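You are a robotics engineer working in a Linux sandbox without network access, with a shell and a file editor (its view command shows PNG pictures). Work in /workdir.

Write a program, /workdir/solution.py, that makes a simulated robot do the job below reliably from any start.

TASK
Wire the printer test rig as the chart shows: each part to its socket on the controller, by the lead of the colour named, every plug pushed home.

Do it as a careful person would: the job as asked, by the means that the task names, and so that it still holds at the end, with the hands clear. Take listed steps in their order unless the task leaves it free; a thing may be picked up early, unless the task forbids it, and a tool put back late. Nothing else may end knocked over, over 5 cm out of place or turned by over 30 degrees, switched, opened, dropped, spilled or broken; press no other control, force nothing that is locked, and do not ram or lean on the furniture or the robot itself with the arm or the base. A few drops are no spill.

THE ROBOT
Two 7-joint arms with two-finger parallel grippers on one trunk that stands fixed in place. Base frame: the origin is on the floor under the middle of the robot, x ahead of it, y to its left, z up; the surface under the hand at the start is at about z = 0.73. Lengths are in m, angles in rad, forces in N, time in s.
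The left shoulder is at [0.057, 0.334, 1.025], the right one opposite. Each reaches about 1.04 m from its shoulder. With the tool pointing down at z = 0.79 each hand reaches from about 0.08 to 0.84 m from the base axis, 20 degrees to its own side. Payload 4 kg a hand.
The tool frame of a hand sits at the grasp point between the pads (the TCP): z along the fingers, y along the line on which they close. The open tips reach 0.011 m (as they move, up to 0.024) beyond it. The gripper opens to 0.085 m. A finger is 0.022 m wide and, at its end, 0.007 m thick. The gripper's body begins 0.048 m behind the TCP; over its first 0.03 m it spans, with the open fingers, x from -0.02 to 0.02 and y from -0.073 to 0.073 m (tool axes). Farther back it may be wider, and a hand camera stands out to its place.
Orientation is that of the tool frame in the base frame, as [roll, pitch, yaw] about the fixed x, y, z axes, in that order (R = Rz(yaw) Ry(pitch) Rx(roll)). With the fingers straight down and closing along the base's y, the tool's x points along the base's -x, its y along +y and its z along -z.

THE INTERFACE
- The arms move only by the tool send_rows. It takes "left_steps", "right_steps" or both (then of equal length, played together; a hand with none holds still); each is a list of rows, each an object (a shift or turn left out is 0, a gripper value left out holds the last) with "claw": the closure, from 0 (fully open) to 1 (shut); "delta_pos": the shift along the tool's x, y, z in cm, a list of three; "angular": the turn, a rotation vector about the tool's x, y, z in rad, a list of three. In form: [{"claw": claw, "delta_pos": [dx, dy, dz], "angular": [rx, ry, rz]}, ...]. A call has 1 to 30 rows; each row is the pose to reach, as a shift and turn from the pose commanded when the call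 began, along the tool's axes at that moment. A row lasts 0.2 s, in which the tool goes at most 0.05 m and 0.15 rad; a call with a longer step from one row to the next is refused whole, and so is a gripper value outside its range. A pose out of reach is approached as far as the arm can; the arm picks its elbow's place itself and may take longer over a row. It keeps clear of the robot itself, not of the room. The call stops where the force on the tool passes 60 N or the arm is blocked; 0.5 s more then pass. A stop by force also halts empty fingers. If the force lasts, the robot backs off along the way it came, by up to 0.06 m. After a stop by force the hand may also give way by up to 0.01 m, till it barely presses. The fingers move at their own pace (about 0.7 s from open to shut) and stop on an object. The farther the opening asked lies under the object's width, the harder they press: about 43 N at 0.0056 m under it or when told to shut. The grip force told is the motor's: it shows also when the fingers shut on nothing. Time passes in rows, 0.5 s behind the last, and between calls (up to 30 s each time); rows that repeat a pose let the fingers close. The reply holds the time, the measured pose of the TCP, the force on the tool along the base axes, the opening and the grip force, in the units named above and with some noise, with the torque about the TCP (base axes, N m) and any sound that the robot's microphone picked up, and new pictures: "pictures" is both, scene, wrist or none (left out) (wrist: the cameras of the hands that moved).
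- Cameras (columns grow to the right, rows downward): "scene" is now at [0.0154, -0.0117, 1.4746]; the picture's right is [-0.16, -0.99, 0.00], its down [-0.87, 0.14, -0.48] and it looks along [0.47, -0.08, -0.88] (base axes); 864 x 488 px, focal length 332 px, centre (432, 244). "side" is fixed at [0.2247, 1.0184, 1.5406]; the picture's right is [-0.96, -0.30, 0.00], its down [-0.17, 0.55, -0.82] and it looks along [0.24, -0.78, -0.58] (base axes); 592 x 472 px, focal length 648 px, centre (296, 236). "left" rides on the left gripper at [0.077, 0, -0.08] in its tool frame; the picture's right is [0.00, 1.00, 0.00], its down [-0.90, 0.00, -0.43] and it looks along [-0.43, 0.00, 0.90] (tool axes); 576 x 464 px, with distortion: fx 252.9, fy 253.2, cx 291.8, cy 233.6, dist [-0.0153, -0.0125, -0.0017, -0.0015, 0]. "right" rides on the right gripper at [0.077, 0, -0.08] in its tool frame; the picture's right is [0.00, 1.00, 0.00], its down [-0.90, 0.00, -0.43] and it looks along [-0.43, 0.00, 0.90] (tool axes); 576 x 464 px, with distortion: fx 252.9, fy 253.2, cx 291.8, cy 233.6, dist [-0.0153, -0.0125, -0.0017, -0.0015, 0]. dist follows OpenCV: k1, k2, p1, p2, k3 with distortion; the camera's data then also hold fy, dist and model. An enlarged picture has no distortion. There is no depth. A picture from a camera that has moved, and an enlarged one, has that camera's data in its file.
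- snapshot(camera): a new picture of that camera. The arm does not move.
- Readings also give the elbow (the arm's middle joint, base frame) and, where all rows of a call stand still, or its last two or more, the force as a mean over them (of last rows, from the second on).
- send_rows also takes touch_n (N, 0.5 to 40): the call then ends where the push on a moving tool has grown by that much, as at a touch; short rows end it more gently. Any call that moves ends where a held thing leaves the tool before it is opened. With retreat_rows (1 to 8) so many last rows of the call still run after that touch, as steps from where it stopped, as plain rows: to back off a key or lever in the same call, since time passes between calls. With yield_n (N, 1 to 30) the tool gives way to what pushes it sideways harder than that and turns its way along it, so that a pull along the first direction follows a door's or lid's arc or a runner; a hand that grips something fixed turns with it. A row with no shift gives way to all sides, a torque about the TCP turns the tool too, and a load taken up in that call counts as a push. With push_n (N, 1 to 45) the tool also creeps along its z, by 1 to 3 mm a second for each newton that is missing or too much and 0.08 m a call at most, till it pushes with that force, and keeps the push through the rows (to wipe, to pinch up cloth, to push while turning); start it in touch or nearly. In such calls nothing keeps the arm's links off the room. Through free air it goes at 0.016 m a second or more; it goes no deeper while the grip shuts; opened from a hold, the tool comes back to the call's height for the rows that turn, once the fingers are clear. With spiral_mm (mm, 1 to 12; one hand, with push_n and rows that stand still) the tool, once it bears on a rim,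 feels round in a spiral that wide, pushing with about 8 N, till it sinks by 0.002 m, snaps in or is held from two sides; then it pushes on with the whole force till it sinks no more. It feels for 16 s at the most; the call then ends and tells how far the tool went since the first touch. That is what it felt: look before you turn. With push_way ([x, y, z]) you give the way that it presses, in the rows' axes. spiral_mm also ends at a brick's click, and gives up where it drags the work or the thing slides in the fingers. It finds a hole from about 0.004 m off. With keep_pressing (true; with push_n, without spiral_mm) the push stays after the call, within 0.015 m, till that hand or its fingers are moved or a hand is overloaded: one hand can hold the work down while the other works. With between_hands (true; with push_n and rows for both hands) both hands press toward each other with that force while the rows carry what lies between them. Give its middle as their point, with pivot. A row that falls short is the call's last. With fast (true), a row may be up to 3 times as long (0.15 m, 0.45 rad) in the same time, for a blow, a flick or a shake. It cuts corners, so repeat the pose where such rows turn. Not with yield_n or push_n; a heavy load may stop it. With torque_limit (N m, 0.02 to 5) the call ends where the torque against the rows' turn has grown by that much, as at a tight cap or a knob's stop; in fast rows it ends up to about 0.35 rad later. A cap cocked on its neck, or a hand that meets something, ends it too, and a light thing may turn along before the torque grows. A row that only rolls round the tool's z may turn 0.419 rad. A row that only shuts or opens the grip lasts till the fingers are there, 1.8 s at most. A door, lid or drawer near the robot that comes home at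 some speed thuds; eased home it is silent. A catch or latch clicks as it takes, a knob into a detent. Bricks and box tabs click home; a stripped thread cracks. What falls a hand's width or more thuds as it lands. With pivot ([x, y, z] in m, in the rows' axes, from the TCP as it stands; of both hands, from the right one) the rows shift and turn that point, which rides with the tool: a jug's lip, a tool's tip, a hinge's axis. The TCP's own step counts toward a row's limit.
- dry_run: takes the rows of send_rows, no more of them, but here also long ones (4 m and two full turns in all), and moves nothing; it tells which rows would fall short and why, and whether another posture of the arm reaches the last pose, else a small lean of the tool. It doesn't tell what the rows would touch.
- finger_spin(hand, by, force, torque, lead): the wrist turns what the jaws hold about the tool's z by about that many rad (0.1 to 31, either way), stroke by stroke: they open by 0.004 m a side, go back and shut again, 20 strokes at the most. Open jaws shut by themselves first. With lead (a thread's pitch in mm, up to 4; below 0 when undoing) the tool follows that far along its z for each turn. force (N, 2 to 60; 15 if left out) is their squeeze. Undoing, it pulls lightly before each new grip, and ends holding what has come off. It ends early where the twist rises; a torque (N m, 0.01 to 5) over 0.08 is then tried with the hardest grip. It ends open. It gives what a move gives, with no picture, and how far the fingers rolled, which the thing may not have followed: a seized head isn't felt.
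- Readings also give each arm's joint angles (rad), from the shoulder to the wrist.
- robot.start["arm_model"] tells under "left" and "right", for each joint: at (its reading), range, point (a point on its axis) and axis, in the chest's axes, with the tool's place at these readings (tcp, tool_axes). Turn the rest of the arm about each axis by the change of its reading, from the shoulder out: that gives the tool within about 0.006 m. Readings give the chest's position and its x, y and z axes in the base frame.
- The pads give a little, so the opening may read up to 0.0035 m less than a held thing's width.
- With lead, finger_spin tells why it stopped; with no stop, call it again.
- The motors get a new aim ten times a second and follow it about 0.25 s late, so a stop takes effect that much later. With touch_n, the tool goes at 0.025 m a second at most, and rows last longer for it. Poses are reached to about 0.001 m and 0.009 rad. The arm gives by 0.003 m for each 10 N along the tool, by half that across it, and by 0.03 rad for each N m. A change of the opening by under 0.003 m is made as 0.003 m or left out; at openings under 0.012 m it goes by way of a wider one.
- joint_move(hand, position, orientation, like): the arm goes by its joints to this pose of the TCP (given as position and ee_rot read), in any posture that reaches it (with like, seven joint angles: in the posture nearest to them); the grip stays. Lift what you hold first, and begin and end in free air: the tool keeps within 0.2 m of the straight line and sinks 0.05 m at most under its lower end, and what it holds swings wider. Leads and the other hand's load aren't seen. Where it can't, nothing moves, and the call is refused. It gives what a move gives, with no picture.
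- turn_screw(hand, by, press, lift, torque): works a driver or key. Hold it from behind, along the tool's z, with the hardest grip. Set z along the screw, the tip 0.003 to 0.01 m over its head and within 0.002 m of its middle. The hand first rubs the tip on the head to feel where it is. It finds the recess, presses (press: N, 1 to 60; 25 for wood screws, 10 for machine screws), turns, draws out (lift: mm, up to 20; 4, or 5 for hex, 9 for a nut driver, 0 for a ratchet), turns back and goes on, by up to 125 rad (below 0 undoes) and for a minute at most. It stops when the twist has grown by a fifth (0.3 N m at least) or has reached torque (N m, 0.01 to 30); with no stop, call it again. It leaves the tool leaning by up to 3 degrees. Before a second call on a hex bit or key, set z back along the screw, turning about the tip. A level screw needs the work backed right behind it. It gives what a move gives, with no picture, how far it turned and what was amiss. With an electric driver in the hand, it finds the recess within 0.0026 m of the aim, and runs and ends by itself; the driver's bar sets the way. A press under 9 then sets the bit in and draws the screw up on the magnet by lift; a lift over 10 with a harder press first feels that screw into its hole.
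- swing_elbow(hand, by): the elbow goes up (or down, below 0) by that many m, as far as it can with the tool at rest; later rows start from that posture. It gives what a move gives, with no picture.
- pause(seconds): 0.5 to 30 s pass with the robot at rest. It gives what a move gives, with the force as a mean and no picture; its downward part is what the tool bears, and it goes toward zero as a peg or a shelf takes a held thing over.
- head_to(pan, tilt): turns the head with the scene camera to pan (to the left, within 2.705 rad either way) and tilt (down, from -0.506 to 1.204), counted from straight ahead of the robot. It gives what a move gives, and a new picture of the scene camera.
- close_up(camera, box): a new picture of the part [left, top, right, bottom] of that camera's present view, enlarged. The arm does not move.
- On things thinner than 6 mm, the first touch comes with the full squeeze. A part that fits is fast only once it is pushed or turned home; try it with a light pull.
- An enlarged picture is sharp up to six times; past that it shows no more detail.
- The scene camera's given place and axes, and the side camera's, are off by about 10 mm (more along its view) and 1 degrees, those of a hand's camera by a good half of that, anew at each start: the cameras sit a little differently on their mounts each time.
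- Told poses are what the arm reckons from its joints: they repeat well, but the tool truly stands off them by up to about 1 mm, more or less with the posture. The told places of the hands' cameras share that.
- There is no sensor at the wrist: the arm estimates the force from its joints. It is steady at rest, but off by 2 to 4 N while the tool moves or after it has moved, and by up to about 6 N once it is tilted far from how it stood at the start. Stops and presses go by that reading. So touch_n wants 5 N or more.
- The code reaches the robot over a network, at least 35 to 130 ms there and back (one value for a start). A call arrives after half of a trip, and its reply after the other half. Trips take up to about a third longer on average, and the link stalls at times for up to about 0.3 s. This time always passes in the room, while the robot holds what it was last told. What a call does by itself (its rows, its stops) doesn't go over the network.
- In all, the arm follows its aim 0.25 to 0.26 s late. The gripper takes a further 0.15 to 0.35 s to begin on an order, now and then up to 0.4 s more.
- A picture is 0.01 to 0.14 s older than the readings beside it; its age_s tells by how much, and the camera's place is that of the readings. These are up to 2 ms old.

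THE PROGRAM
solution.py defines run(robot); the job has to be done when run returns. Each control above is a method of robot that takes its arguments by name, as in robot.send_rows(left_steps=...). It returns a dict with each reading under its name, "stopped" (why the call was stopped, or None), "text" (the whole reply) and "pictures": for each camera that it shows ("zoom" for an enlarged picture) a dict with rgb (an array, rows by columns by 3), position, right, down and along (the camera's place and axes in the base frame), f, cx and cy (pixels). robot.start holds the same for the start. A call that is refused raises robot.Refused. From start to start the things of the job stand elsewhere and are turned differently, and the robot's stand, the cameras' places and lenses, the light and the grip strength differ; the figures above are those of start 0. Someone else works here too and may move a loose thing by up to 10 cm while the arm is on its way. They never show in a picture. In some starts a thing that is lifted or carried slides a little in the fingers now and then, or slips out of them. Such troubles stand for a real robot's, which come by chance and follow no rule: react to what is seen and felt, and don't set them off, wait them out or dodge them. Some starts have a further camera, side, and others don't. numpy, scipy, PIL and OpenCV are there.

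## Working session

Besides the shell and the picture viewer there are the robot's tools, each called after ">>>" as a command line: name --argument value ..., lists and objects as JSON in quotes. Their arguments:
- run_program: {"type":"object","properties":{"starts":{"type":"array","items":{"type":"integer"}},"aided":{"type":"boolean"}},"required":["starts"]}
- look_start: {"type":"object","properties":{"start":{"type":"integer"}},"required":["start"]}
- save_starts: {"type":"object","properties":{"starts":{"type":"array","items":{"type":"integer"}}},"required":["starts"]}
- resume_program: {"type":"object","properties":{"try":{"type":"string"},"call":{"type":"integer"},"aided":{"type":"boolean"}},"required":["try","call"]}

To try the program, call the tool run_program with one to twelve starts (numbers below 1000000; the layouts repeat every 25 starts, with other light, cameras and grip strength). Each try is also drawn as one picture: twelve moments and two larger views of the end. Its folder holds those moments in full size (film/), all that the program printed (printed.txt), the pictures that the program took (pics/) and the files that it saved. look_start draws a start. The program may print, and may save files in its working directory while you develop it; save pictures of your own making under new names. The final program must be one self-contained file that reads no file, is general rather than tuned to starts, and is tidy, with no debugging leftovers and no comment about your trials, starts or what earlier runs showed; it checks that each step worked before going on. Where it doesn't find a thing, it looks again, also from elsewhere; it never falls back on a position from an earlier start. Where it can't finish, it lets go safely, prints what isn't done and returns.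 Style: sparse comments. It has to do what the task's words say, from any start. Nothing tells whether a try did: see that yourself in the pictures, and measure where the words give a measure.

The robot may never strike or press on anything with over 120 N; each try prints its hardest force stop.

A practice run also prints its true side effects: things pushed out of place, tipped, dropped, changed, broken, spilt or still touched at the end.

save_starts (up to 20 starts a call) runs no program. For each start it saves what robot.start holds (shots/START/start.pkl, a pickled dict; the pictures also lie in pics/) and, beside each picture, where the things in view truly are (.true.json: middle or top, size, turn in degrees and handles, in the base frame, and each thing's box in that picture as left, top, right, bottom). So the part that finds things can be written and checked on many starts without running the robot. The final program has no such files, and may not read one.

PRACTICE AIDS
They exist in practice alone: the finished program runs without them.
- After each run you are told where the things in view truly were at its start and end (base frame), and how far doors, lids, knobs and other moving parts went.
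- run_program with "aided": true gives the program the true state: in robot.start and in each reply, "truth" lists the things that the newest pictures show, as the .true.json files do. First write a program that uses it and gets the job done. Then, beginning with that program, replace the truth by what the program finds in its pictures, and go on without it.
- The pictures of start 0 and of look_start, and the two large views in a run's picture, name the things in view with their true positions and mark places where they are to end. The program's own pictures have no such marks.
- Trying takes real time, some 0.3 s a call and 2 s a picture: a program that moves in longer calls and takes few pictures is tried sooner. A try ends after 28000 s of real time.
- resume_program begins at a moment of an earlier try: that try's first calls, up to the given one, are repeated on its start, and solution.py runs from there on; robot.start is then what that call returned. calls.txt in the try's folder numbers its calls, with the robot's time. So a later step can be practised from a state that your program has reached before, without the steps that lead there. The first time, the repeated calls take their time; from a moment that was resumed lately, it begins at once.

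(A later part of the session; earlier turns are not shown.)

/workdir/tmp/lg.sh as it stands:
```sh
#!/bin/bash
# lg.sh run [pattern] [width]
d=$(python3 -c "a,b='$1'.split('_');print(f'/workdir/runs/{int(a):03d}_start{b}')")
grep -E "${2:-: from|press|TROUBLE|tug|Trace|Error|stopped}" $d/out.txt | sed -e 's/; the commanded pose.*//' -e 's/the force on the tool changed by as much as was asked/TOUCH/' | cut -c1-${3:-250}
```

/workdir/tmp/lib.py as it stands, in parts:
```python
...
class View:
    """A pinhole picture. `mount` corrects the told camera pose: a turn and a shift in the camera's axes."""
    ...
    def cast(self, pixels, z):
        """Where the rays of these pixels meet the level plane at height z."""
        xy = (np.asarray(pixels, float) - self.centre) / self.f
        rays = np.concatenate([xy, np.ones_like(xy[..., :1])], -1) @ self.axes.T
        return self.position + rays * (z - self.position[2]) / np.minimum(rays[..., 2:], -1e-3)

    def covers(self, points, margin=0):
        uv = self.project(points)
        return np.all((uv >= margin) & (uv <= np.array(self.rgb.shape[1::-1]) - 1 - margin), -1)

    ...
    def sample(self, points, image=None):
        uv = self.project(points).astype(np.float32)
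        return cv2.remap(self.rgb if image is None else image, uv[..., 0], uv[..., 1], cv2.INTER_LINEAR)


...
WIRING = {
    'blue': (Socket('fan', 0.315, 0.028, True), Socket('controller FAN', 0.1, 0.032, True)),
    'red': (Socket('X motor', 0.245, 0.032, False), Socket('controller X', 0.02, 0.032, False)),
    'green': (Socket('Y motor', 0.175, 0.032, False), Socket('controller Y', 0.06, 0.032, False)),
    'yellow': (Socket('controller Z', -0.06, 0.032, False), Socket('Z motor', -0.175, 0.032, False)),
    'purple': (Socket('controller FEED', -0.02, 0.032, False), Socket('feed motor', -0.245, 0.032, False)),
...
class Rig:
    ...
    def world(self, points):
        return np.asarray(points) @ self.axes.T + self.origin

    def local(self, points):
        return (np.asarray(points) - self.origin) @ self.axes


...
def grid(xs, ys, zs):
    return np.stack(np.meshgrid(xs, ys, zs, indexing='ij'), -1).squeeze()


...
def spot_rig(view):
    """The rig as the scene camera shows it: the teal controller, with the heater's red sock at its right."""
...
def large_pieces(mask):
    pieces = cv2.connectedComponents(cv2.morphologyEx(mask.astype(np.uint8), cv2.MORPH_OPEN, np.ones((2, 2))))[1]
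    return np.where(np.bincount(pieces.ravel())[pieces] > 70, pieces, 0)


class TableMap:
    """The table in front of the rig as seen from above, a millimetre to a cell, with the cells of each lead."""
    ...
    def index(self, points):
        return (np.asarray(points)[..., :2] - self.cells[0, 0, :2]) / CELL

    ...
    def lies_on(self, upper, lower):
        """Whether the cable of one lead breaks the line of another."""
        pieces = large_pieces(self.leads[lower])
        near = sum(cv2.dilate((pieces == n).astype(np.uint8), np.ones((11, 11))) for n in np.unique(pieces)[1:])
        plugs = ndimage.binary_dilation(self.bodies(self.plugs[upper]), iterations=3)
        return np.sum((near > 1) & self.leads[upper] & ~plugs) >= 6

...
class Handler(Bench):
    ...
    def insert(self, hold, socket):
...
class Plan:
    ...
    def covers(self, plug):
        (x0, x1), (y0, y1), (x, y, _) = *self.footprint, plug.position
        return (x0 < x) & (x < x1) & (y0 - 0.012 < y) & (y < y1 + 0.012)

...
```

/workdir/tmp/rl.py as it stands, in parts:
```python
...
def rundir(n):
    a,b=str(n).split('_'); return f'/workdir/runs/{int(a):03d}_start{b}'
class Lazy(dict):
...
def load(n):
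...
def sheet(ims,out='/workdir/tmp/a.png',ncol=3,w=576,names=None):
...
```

View /workdir/runs/025_start13/film.png

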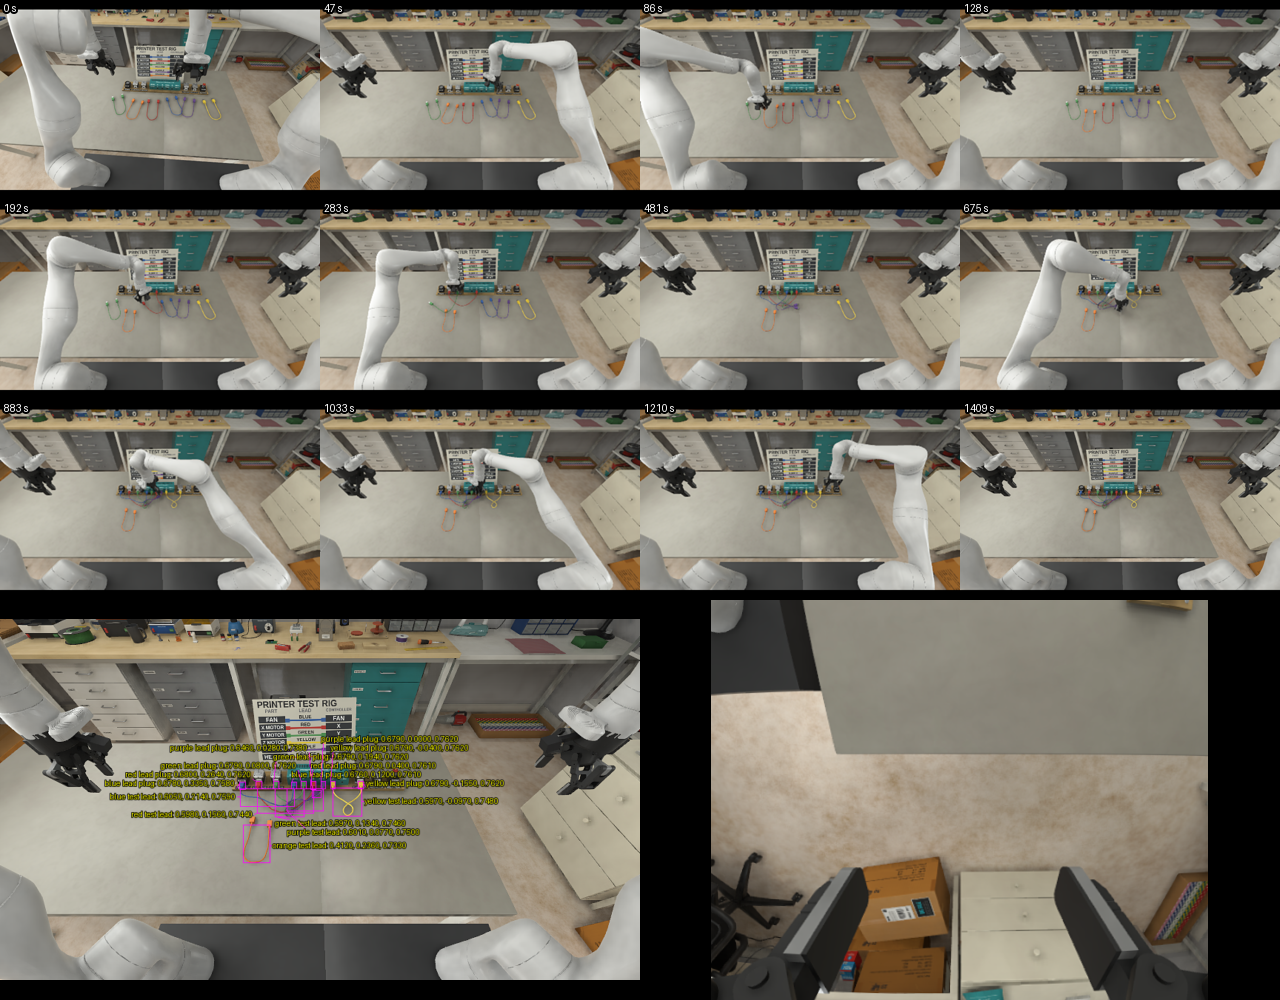

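```bash
cd /workdir/runs/025_start13; ls film; ls pics/*.png | wc -l; head -5 calls.txt; sed -n 440,470p calls.txt | cut -c1-200; cat pics/$(ls pics | grep zoom.json | tail -1)
```

```text
00_0s.png
01_47s.png
02_86s.png
03_128s.png
04_192s.png
05_283s.png
06_481s.png
07_675s.png
08_883s.png
09_1033s.png
10_1210s.png
11_1409s.png
231
1 1.0 s send_rows
2 15.1 s joint_move
3 16.1 s send_rows
4 20.0 s joint_move
5 21.1 s head_to
440 724.2 s send_rows
441 725.3 s send_rows
442 729.1 s send_rows
443 729.2 s close_up
444 729.3 s close_up
445 730.8 s dry_run
446 730.9 s dry_run
447 736.3 s send_rows
448 738.2 s send_rows
449 740.0 s send_rows
450 741.2 s send_rows
451 743.4 s send_rows
452 745.1 s send_rows
453 747.7 s send_rows
454 749.3 s send_rows
455 750.5 s send_rows
456 755.4 s send_rows
457 757.2 s send_rows
458 757.3 s close_up
459 757.4 s close_up
460 758.9 s dry_run
461 763.1 s send_rows
462 763.2 s close_up
463 766.2 s send_rows
464 766.3 s close_up
465 766.6 s dry_run
466 768.0 s send_rows
467 768.1 s close_up
468 769.6 s send_rows
469 769.7 s dry_run
470 772.1 s send_rows
{"position": [0.5335, 0.139, 0.8664], "right": [0.7081, 0.7061, -0.0016], "down": [0.4158, -0.4152, 0.8092], "along": [0.5707, -0.5737, -0.5876], "f": 213.8, "cx": 285.8, "cy": 231.5, "age_s": 0.033}
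```

```bash
cd /workdir/tmp; cat > ov.py <<'E'
# ov.py run ncol width lo hi [h] : stitched overviews (or hand pictures with h) of a run without log.pkl
import sys,json; sys.path.insert(0,'/workdir/tmp')
from rl import *; from lib import View,grid
def allpics(run):
    out=[]
    for f in sorted(glob.glob(rundir(run)+'/pics/*_zoom.json'),key=lambda x:int(os.path.basename(x).split('_')[0])):
        p=Lazy(json.load(open(f)),file=f[:-5]+'.png'); out.append((int(os.path.basename(f).split('_')[0]),p['position'][2]>1.3,p))
    return out
if __name__=='__main__':
    run,ncol,w,lo,hi=sys.argv[1],*map(int,sys.argv[2:6]); A=allpics(run); ims=[];names=[]
    if len(sys.argv)>6 and sys.argv[6]=='h':
        for i,s,p in A:
            if not s and lo<=i<=hi: ims.append(p['rgb']); names.append(i)
    else:
        S=[(i,p) for i,s,p in A if s][1:]
        for (i,p),(k,q) in zip(S,S[1:]):
            if k==i+1 and lo<=i<=hi:
                vs=[View(p),View(q)]; mid=np.mean([v.cast(np.array(v.rgb.shape[1::-1])/2,0.737) for v in vs],0)
                g=grid(mid[0]+np.arange(0.24,-0.14,-0.001),mid[1]+np.arange(0.46,-0.46,-0.001),[0.737]); im=np.zeros(g.shape,np.uint8)
                for v in vs: m=v.covers(g,1); im[m]=v.sample(g)[m]
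                ims.append(im); names.append(i)
    print(names); sheet(ims,ncol=ncol,w=w,names=names)
E
python3 ov.py 25_13 3 620 0 600
```

```text
[46, 47, 48, 73, 98, 141, 181, 220, 259, 296, 331, 372, 408, 424, 431, 444, 460, 473, 487, 503, 543, 555, 573, 590, 597]
```

View /workdir/tmp/a.png

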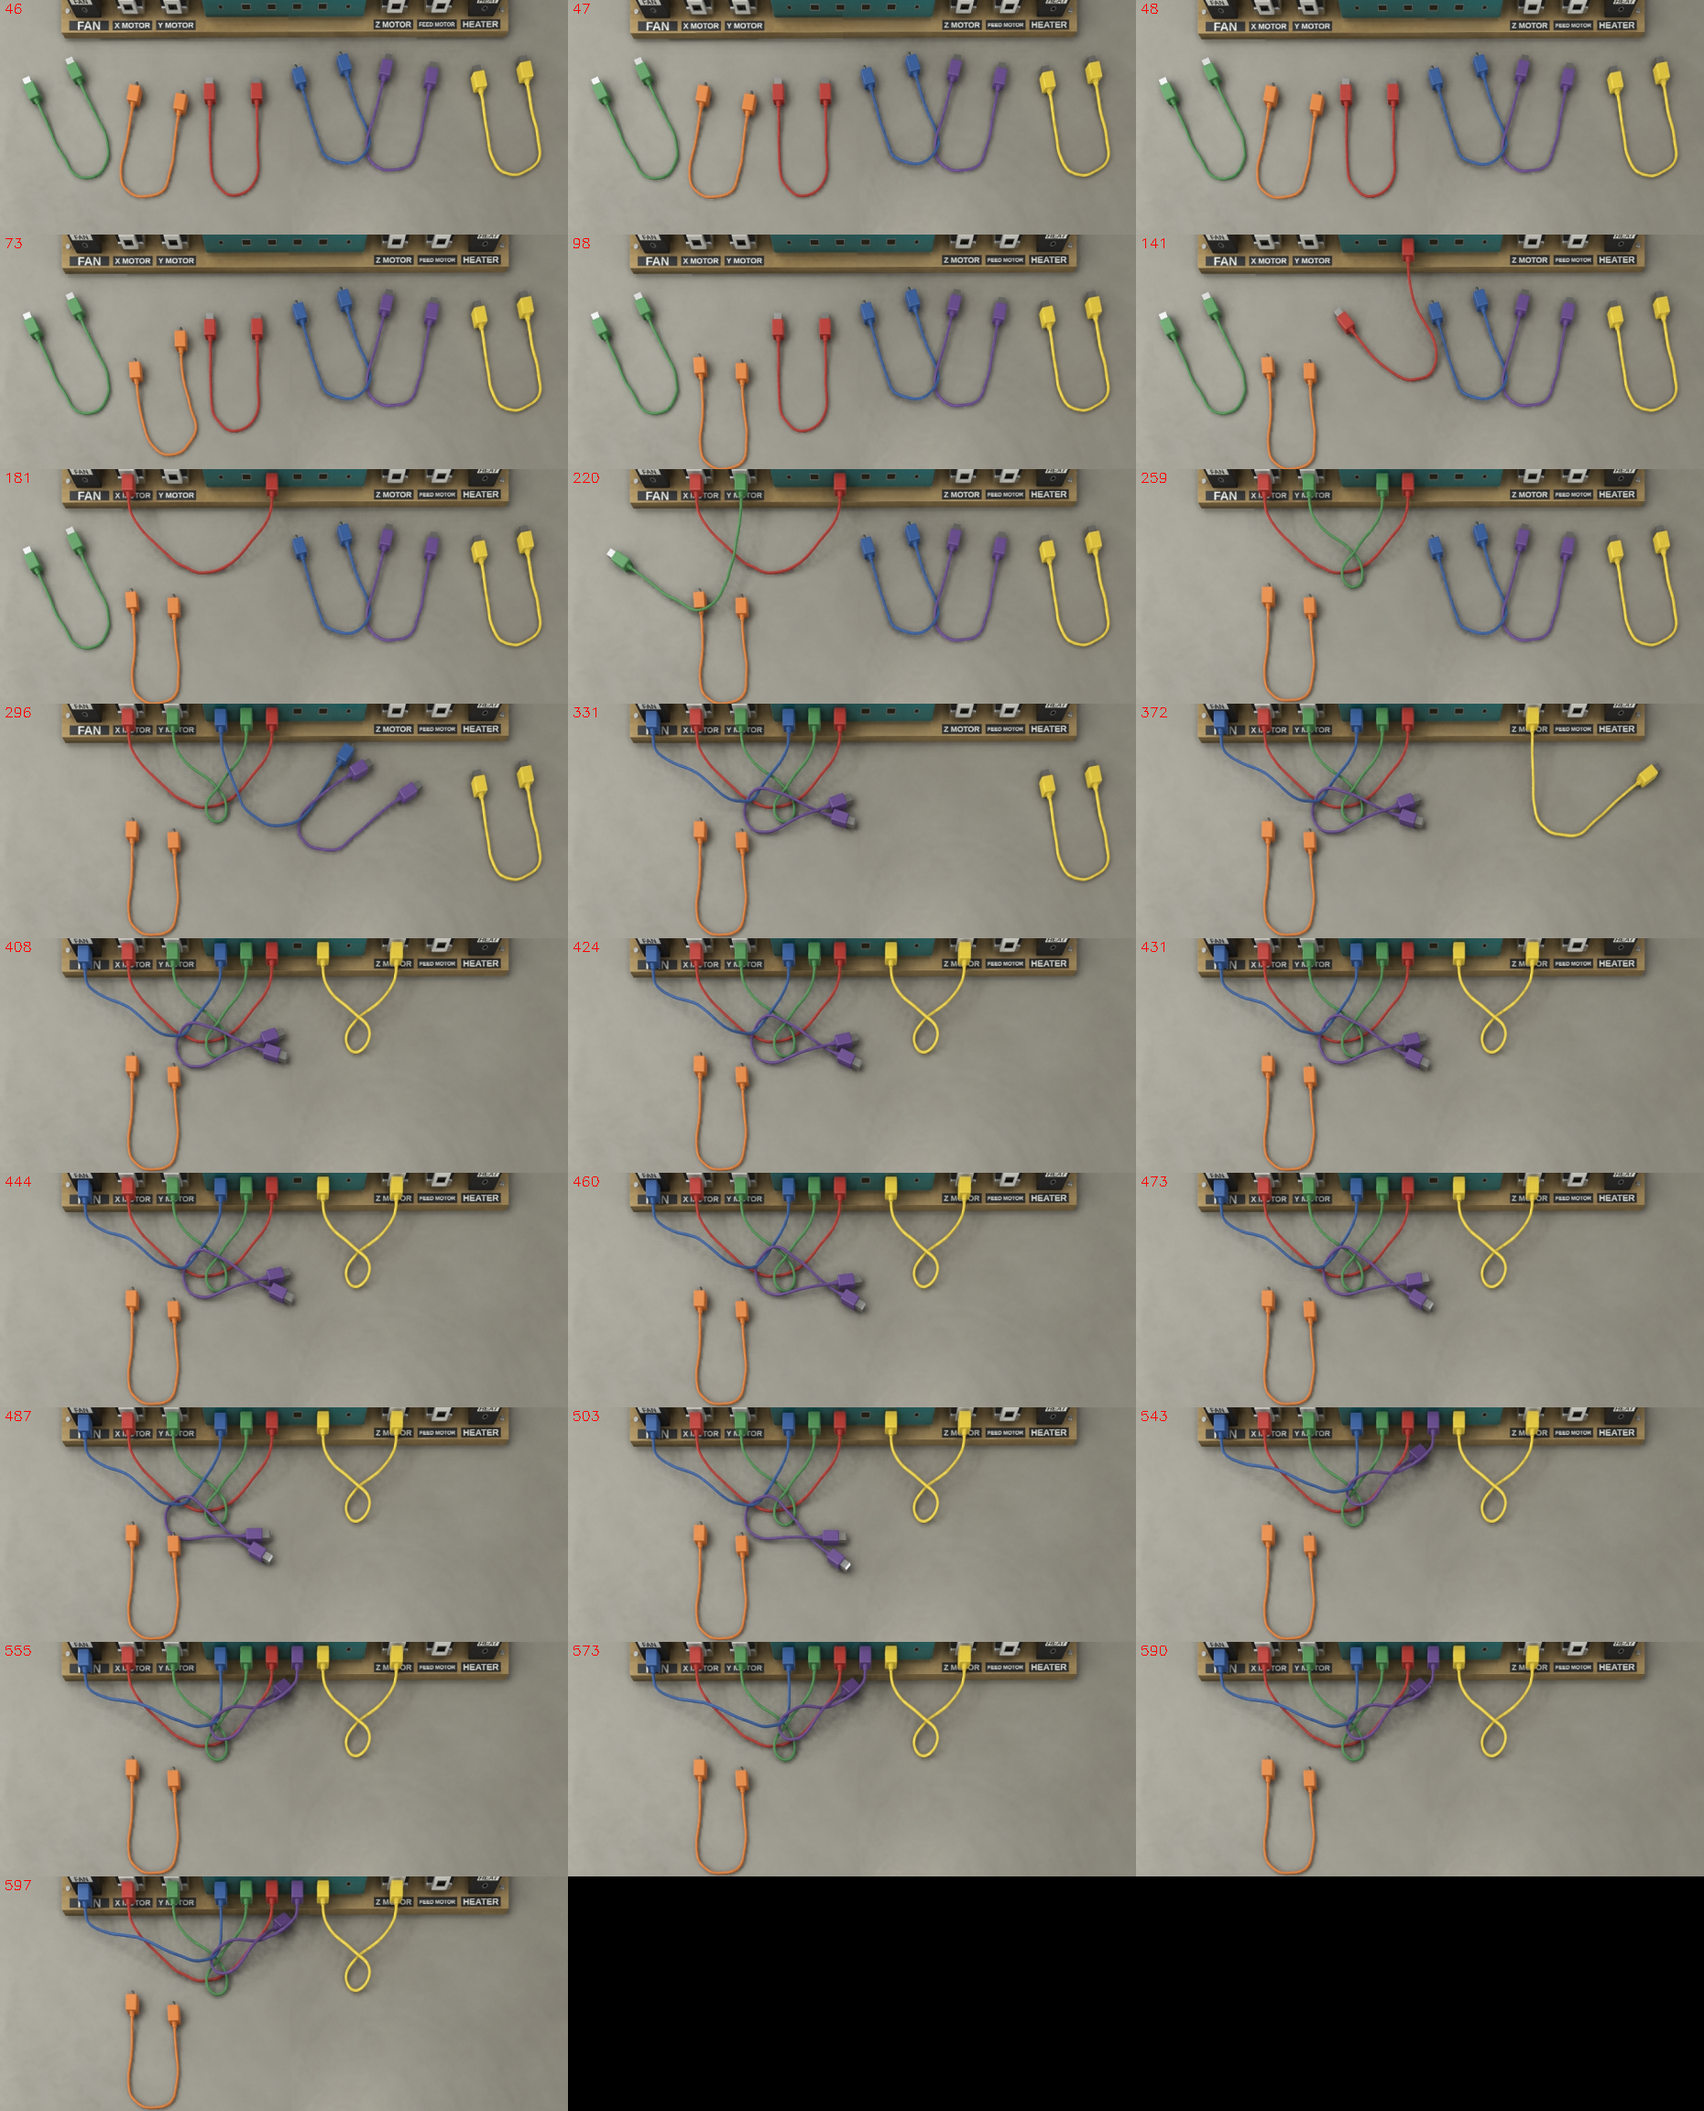

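```bash
cd /workdir/tmp; cat > q3.py <<'E'
from ov import *
A=allpics('25_13'); ims=[];names=[]
def crop(i,c,half,res=0.0003,z=0.735):
    p=[p for k,s,p in A if k==i][0]; v=View(p)
    g=grid(c[0]+np.arange(half,-half,-res),c[1]+np.arange(half,-half,-res),[z]); ims.append(v.sample(g)); names.append(i)
S=[(k,s) for k,s,p in A]
print([k for k,s in S if not s and k<335])
for k,s,p in A:
    if k<335:
        v=View(p)
        if v.covers(np.array([0.53,-0.12,0.735]),10) and (not s or k in (46,47,295,296)):
            crop(k,(0.53,-0.11) if k<290 else (0.53,-0.04),0.07)
sheet(ims[:16],ncol=4,w=460,names=names)
E
python3 q3.py
```

```text
[10, 14, 18, 21, 24, 29, 33, 36, 40, 43, 53, 56, 63, 78, 81, 88, 102, 105, 111, 116, 138, 145, 147, 154, 159, 178, 185, 187, 194, 199, 218, 225, 227, 233, 238, 257, 263, 265, 272, 276, 293, 301, 303, 309, 314, 329]
```

View /workdir/tmp/a.png

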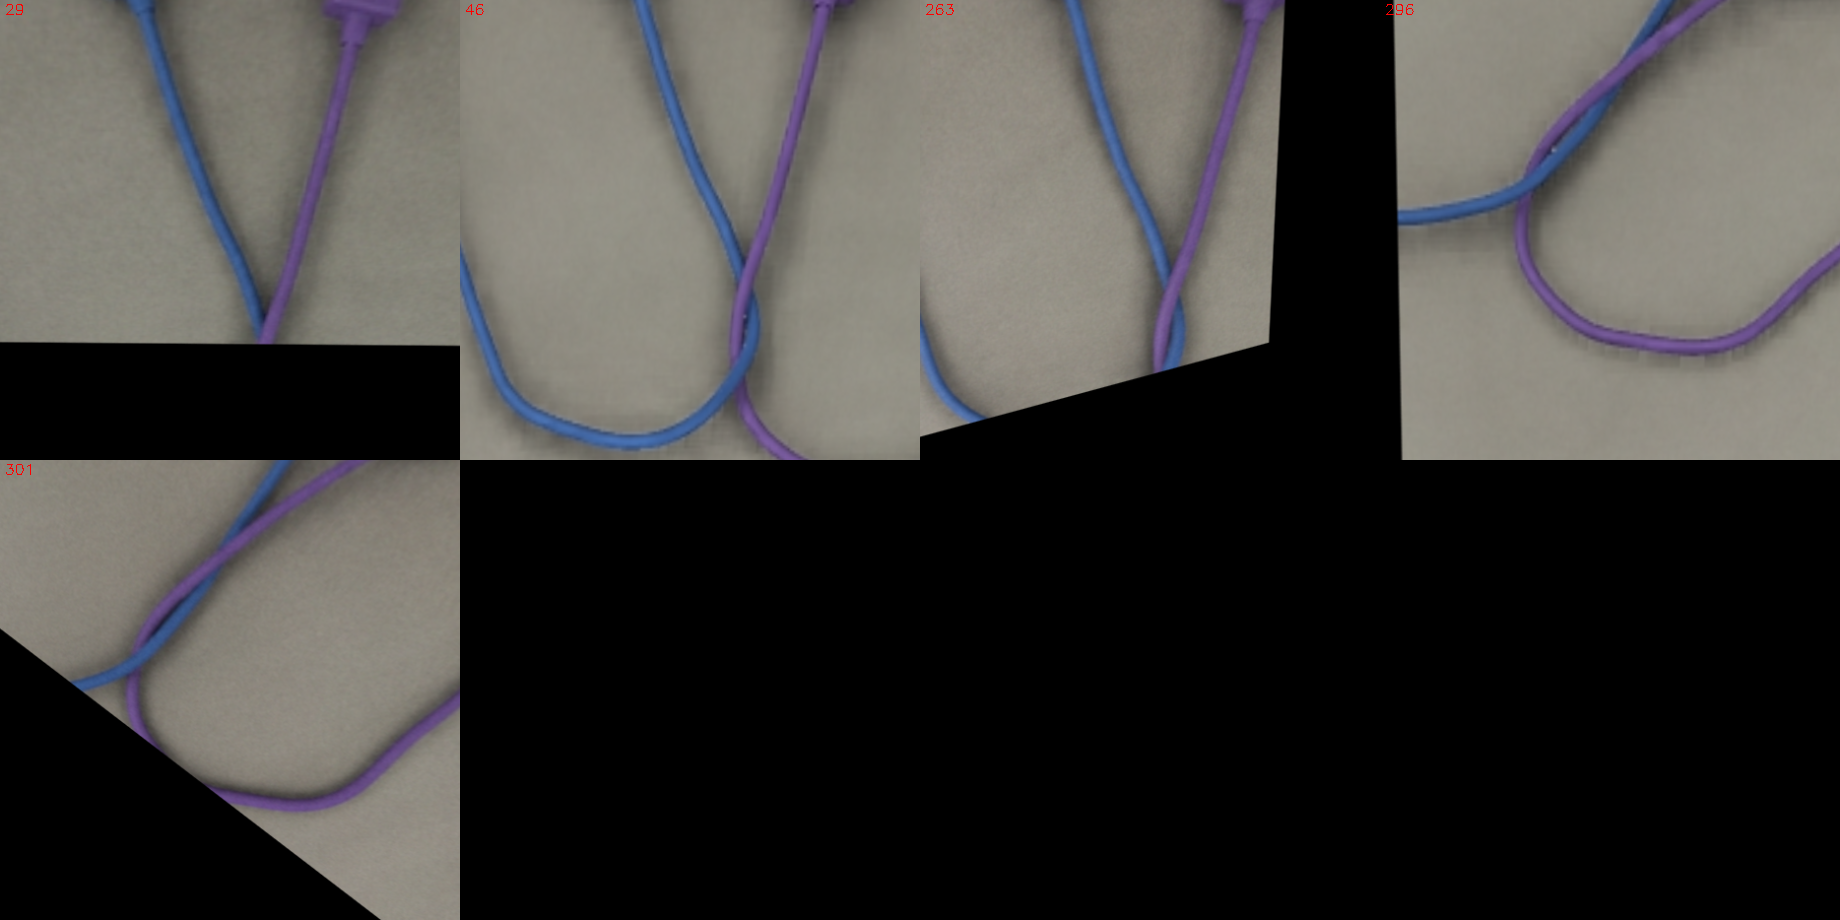

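```bash
cd /workdir/tmp; ls ../runs | sed 's/_start/_/' | tr '\n' ' '; cat > q4.py <<'E'
from ov import *
import re
best={}
for d in sorted(os.listdir('/workdir/runs')):
    m=re.match(r'(\d+)_start(\d+)$',d)
    if m and int(m[1])>=15 and int(m[1])!=22 and os.path.isdir(f'/workdir/runs/{d}/pics'): best[int(m[2])%25]=f'{int(m[1])}_{m[2]}'
ims=[];names=[]
for k in sorted(best):
    S=[(i,p) for i,s,p in allpics(best[k]) if s and i>30][:2]
    if len(S)<2: continue
    vs=[View(p) for i,p in S]; mid=np.mean([v.cast(np.array(v.rgb.shape[1::-1])/2,0.737) for v in vs],0)
    g=grid(mid[0]+np.arange(0.19,-0.19,-0.001),mid[1]+np.arange(0.52,-0.52,-0.001),[0.737]); im=np.zeros(g.shape,np.uint8)
    for v in vs: m=v.covers(g,1); im[m]=v.sample(g)[m]
    ims.append(im); names.append(f'L{k} {best[k]}')
sheet(ims,ncol=3,w=640,names=names)
E
python3 q4.py
```

```text
002_0 003_0 004_0 005_0 006_9 007_0 007_1 007_10 007_11 007_2 007_3 007_4 007_5 007_6 007_7 007_8 007_9 008_26 008_4 012_0 013_0 014_5 014_9 015_1 015_8 015_9 016_1 016_10 016_8 016_9 017_1 017_8 017_9 018_1 018_10 018_2 018_6 019_1 019_10 019_3 019_4 020_136 020_28 020_29 020_31 020_32 020_33 020_54 020_55 020_58 020_82 021_11 021_27 021_55 021_82 022_25 022_52 022_59 022_83 023_101 023_128 023_154 023_181 023_207 023_235 023_261 023_277 024_181 024_300 024_326 024_378 024_430 024_483 024_509 024_535 025_12 025_13 025_14 025_15 025_16 025_17 
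```

View /workdir/tmp/a.png

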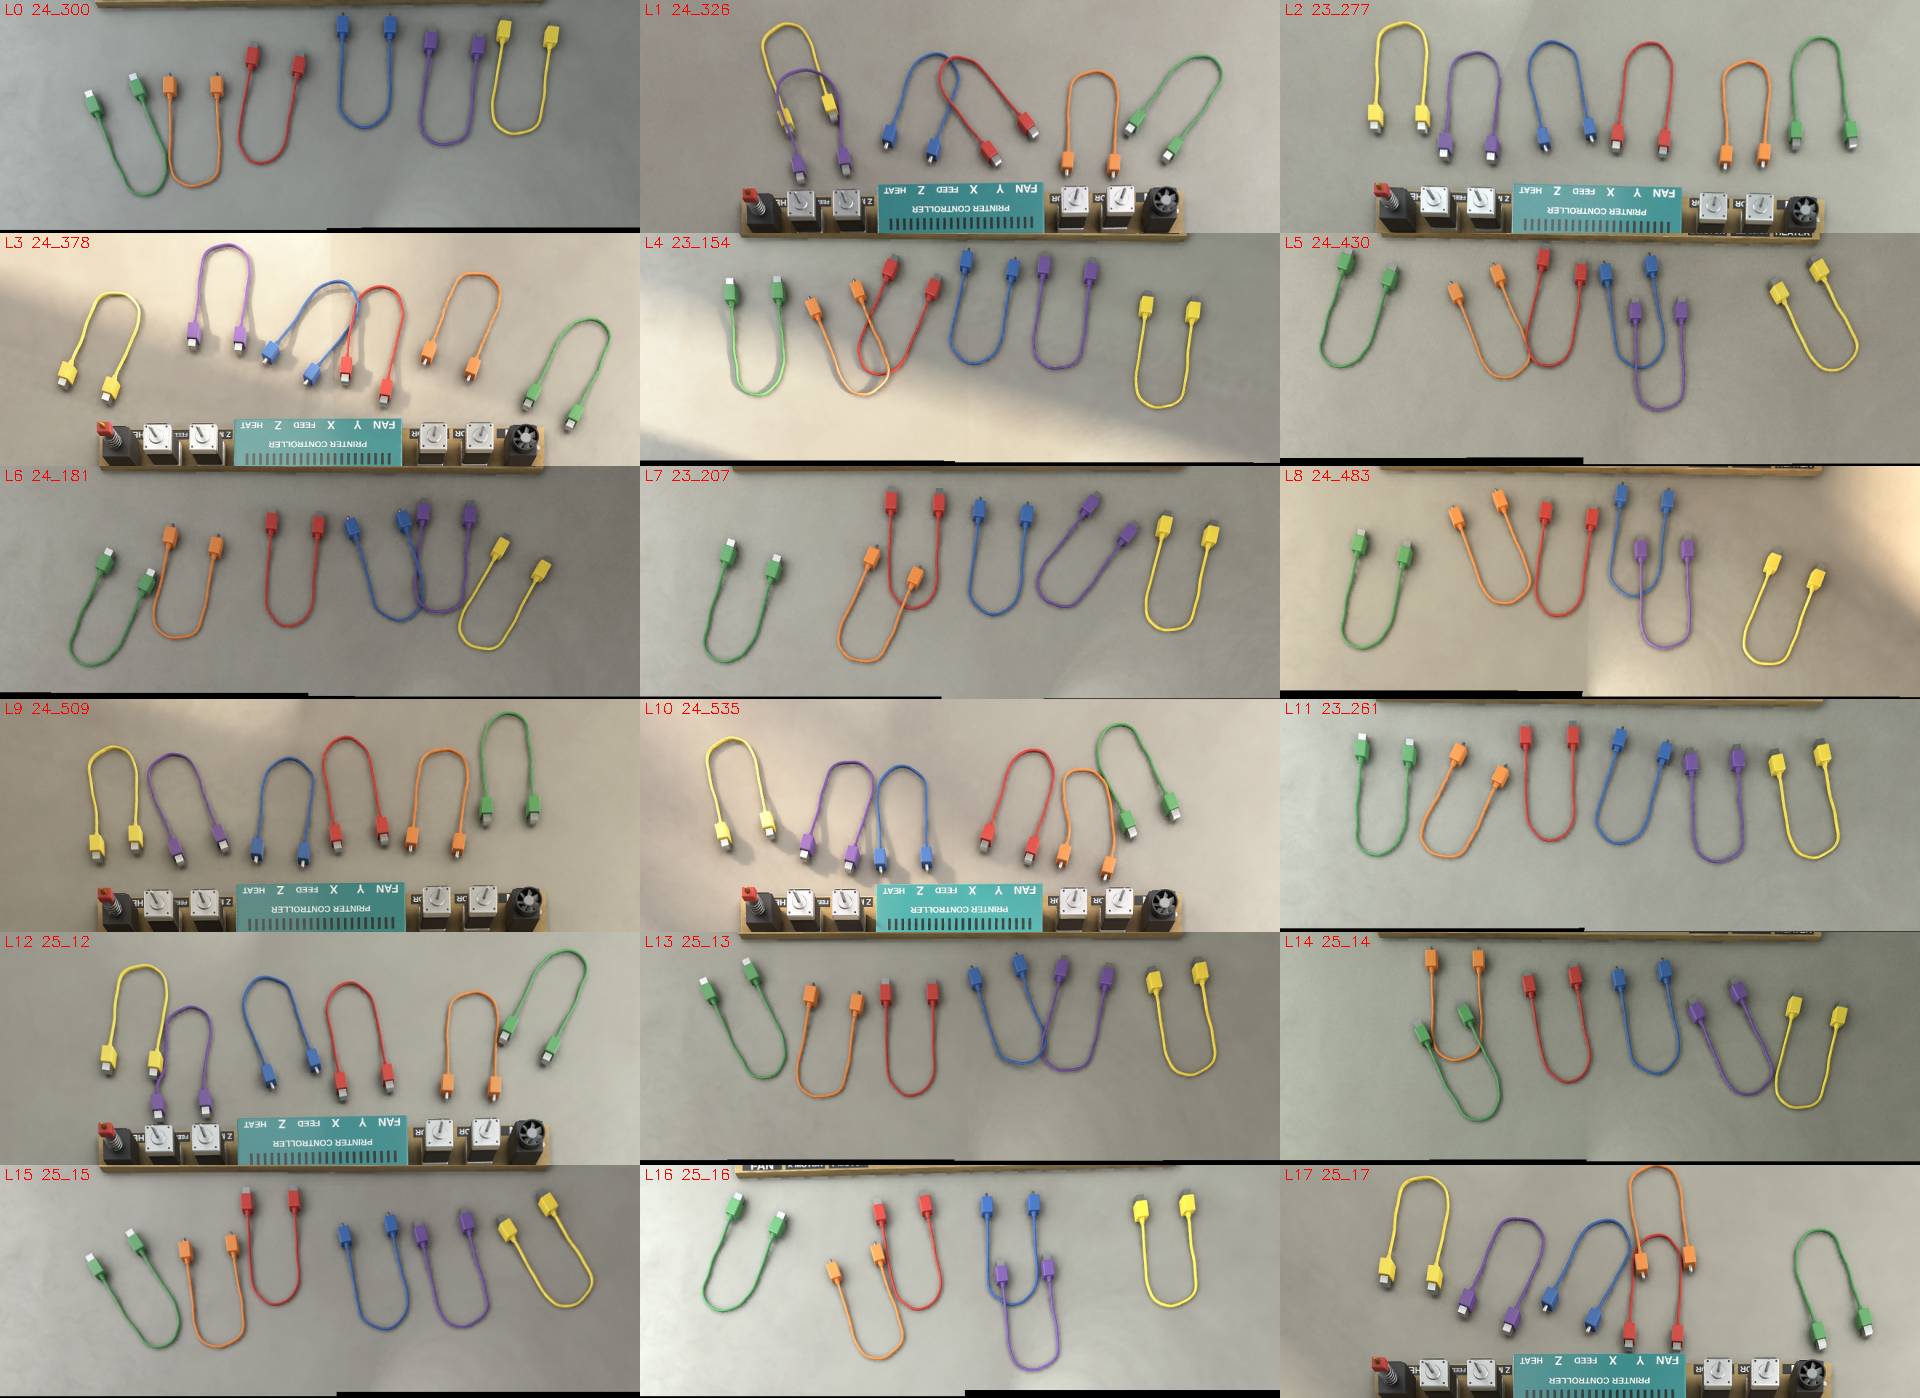

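```bash
cd /workdir/tmp; cat > om.py <<'E'
# maps of any run's overviews, without log.pkl
from ov import *; import lib,re,itertools
from lib import *
def overviews(run):
    S=[(i,p) for i,s,p in allpics(run) if s]
    rig=spot_rig(View(S[0][1])); out=[]; k=1
    while k<len(S)-1:
        if S[k+1][0]==S[k][0]+1: out.append((S[k+1][0],[S[k][1],S[k+1][1]])); k+=2
        else: k+=1
    return rig,out
def tmap(rig,ps): return lib.TableMap([View(p) for p in ps],rig,(-0.38,0),(-0.58,0.58))
def runs(lo=15):
    for d in sorted(os.listdir('/workdir/runs')):
        m=re.match(r'(\d+)_start(\d+)$',d)
        if m and int(m[1])>=lo and os.path.isdir(f'/workdir/runs/{d}/pics'): yield f'{int(m[1])}_{m[2]}'
E
cat > q5.py <<'E'
from om import *
for run in sorted(runs(),key=lambda r:int(r.split('_')[1])%25):
    try: rig,O=overviews(run); m=tmap(rig,O[0][1])
    except Exception as e: print(run,'x',e); continue
    print('L',int(run.split('_')[1])%25,run,[a[0]+'>'+b[0] for a,b in itertools.permutations(WIRING,2) if m.lies_on(a,b)],''.join(str(len(np.unique(large_pieces(m.leads[c])))-1) for c in WIRING))
E
time python3 q5.py
```

```text
L 0 22_25 [] 111111
L 0 24_300 [] 111111
L 1 15_1 ['r>b', 'p>y'] 311411
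L 1 16_1 ['r>b', 'p>y'] 311411
L 1 17_1 ['r>b', 'p>y'] 321411
L 1 18_1 ['r>b', 'p>y'] 311411
L 1 19_1 ['r>b', 'p>y'] 311411
L 1 23_101 ['r>b', 'p>y'] 311411
L 1 24_326 ['r>b', 'p>y'] 311411
L 2 18_2 [] 111111
L 2 21_27 [] 111111
L 2 22_52 [] 111111
L 2 23_277 [] 111311
L 3 19_3 ['b>r', 'r>b'] 221111
L 3 20_28 ['b>r', 'r>b'] 221111
L 3 23_128 ['b>r'] 221211
L 3 24_378 ['b>r', 'r>b'] 221211
L 4 19_4 ['o>r'] 131111
L 4 20_29 ['o>r'] 131111
L 4 20_54 ['o>r'] 131111
L 4 23_154 ['o>r'] 131111
L 5 20_55 ['p>b'] 211112
L 5 21_55 ['p>b'] 211112
L 5 24_430 ['p>b'] 211112
L 6 18_6 ['p>b'] 211121
L 6 20_31 ['p>b'] 211121
L 6 23_181 ['b>p', 'p>b'] 211121
L 6 24_181 ['b>p', 'p>b'] 211121
L 7 20_32 ['o>r'] 121111
20_82 x list index out of range
L 7 21_82 ['o>r'] 121111
L 7 23_207 ['o>r'] 121111
L 8 15_8 ['p>b'] 211111
L 8 16_8 ['p>b'] 211111
L 8 17_8 ['p>b'] 211111
L 8 20_33 ['p>b'] 211111
L 8 20_58 ['p>b'] 211111
L 8 22_83 ['p>b'] 211111
L 8 24_483 ['p>b'] 221111
L 9 15_9 [] 111111
L 9 16_9 [] 111111
L 9 17_9 [] 111111
L 9 22_59 [] 111111
L 9 24_509 [] 111111
L 10 16_10 [] 111111
L 10 18_10 [] 111111
L 10 19_10 [] 111111
L 10 23_235 [] 111111
L 10 24_535 [] 111111
L 11 20_136 [] 111111
L 11 21_11 [] 111111
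L 11 23_261 [] 111111
L 12 25_12 [] 111111
L 13 25_13 ['b>p', 'p>b'] 211121
L 14 25_14 ['g>o'] 111112
L 15 25_15 [] 111111
L 16 25_16 ['p>b'] 211111
L 17 25_17 ['o>r'] 121111
real	1m32.914s
user	1m24.010s
sys	0m2.797s
```

```bash
cd /workdir/tmp; cat > q6.py <<'E'
from om import *
ims=[];names=[]
for run,a,b in (('19_3','blue','red'),('23_128','blue','red'),('24_378','blue','red'),('25_13','blue','purple'),('20_31','blue','purple'),('24_181','blue','purple')):
    rig,O=overviews(run); m=tmap(rig,O[0][1])
    touch=cv2.dilate(m.leads[a].astype(np.uint8),np.ones((3,3)))&m.leads[b]
    c=m.cells[touch>0].mean(0); g=rig.world(grid(c[0]+np.arange(0.07,-0.07,-0.00025),c[1]+np.arange(0.035,-0.035,-0.00025),[0.007]))
    im=np.zeros(g.shape,np.uint8)
    for p in O[0][1]:
        v=View(p); k=v.covers(g,1); im[k]=v.sample(g)[k]
    ims.append(im); names.append(run)
    L=rig.local(g); pa,pb=large_pieces(m.leads[a]),large_pieces(m.leads[b]); at=np.clip(np.round(m.index(L)).astype(int),0,np.array(pa.shape)-1)
    pa,pb=(np.searchsorted(np.unique(p),p)[at[...,0],at[...,1]] for p in (pa,pb))
    ims.append(np.dstack([(pb>0)*(60+pb*60),0*pa,(pa>0)*(60+pa*60)]).astype(np.uint8)); names.append('')
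sheet(ims,ncol=6,w=280,names=names)
E
python3 q6.py
```

```text
(no output)
```

View /workdir/tmp/a.png

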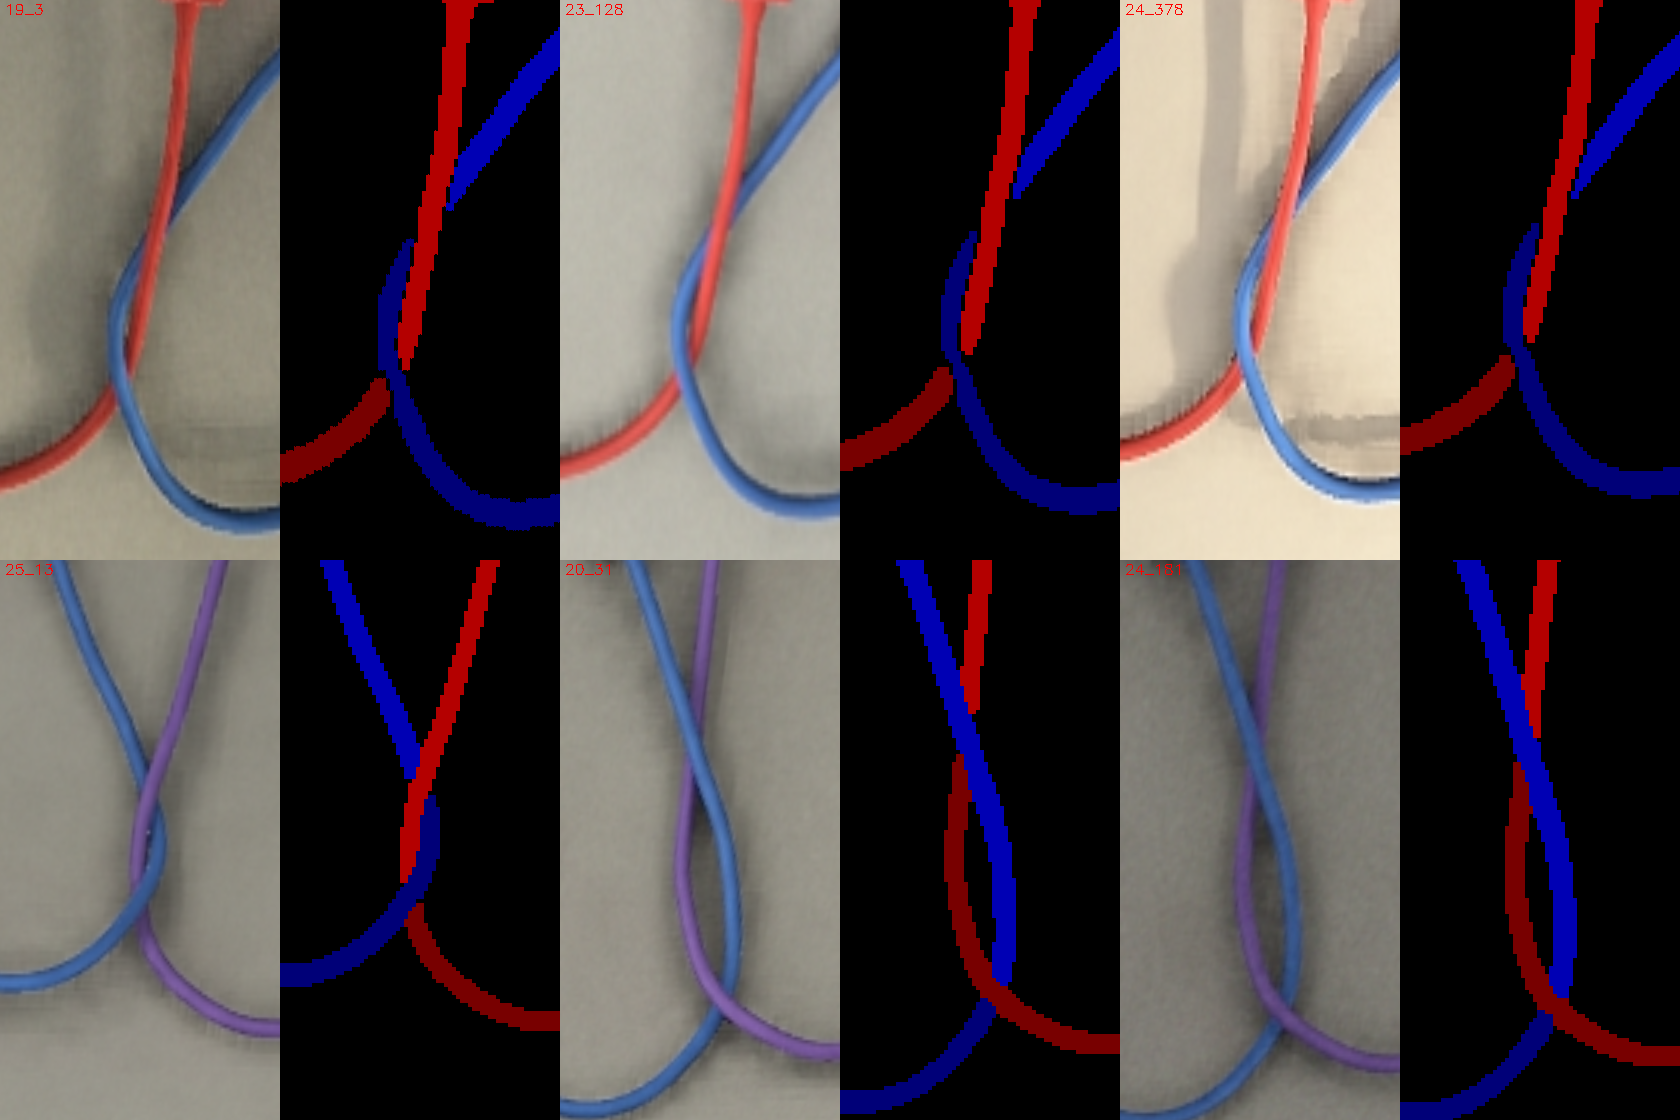

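```bash
cd /workdir/tmp; bash lg.sh 24_181 ': from|TROUBLE|tug' 120; bash lg.sh 20_31 ': from|TROUBLE|tug' 120 | head -14;  bash lg.sh 24_378 ': from|TROUBLE|tug' 120 | head -8; cat > ov2.py <<'E'
# ov2.py ncol width y0 y1 run:lo-hi ... : overviews in the rig frame
from om import *
ncol,w=map(int,sys.argv[1:3]); y0,y1=map(float,sys.argv[3:5]); ims=[];names=[]
for a in sys.argv[5:]:
    run,l=a.split(':'); lo,hi=map(int,l.split('-')); rig,O=overviews(run)
    g=rig.world(grid(np.arange(0.01,-0.32,-0.0008),np.arange(y1,y0,-0.0008),[0.007]))
    for i,ps in O[1:]:
        if lo<=i<=hi:
            im=np.zeros(g.shape,np.uint8)
            for p in ps: v=View(p); k=v.covers(g,1); im[k]=v.sample(g)[k]
            ims.append(im); names.append(f'{run} {i}')
sheet(ims,ncol=ncol,w=w,names=names)
E
python3 ov2.py 4 450 -0.36 0.36 24_181:0-620
```

```text
orange: from [-0.151  0.168] to [-0.19  0.15] cost 2.21 call 43 order rbpyog
orange: from [-0.134  0.24 ] to [-0.19  0.21] cost 1.11 call 63 order rbpyog
red: from [-0.117  0.002] to controller X cost 2.53 call 83 order rbpyog
red: from [-0.096  0.095] to X motor cost 1.06 call 117 order rbpyog
blue: from [-0.12  -0.053] to controller FAN cost 3.67 call 153 order bpyog
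purple: from [-0.107 -0.224] to [-0.07  -0.225] cost 2.90 call 186 order bpyog
purple: from [-0.122 -0.209] to [-0.11  -0.225] cost 3.05 call 206 order bpyog
blue: from [-0.095 -0.091] to fan cost 1.46 call 226 order bpyog
purple: from [-0.083 -0.19 ] to feed motor cost 2.77 call 262 order pyog
purple: from [-0.09  -0.431] to controller FEED cost 1.33 call 298 order pyog
yellow: from [-0.15  -0.293] to Z motor cost 2.39 call 336 order yog
yellow: from [-0.165 -0.354] to controller Z cost 1.30 call 372 order yog
orange: from [-0.181  0.144] to [-0.19  0.  ] cost 4.57 call 406 order og
orange: from [-0.198  0.183] to [-0.19  0.06] cost 3.43 call 426 order og
orange: from [-0.189 -0.001] to controller HEAT cost 2.38 call 446 order og
orange: from [-0.164  0.068] to heater cost 1.78 call 481 order og
green: from [-0.212  0.28 ] to Y motor cost 2.90 call 515 order g
green: from [-0.154  0.35 ] to controller Y cost 1.32 call 550 order g
yellow: from [-0.185 -0.359] to x call 43
yellow: from [-0.149 -0.292] to x call 49
orange: from [-0.152  0.167] to x call 56
orange: from [-0.136  0.241] to x call 62
green: from [-0.213  0.278] to x call 68
orange: from [-0.121  0.244] to [-0.17   0.285] cost 2.54 call 43 order rgbpyo
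orange: from [-0.148  0.173] to [-0.19   0.195] cost 1.61 call 63 order rgbpyo
red: from [-0.124  0.039] to controller X cost 2.23 call 83 order rgbpyo
red: from [-0.084  0.102] to X motor cost 1.06 call 123 order rgbpyo
green: from [-0.077  0.34 ] to [-0.09  0.36] cost 1.08 call 160 order bpyog
blue: from [-0.069  0.056] to controller FAN cost 3.26 call 180 order bpyog
blue: from [-0.144 -0.078] to [-0.09  -0.045] cost 6.76 call 219 order bpyog
blue: from [-0.086 -0.044] to fan cost 1.98 call 239 order bpyog
```

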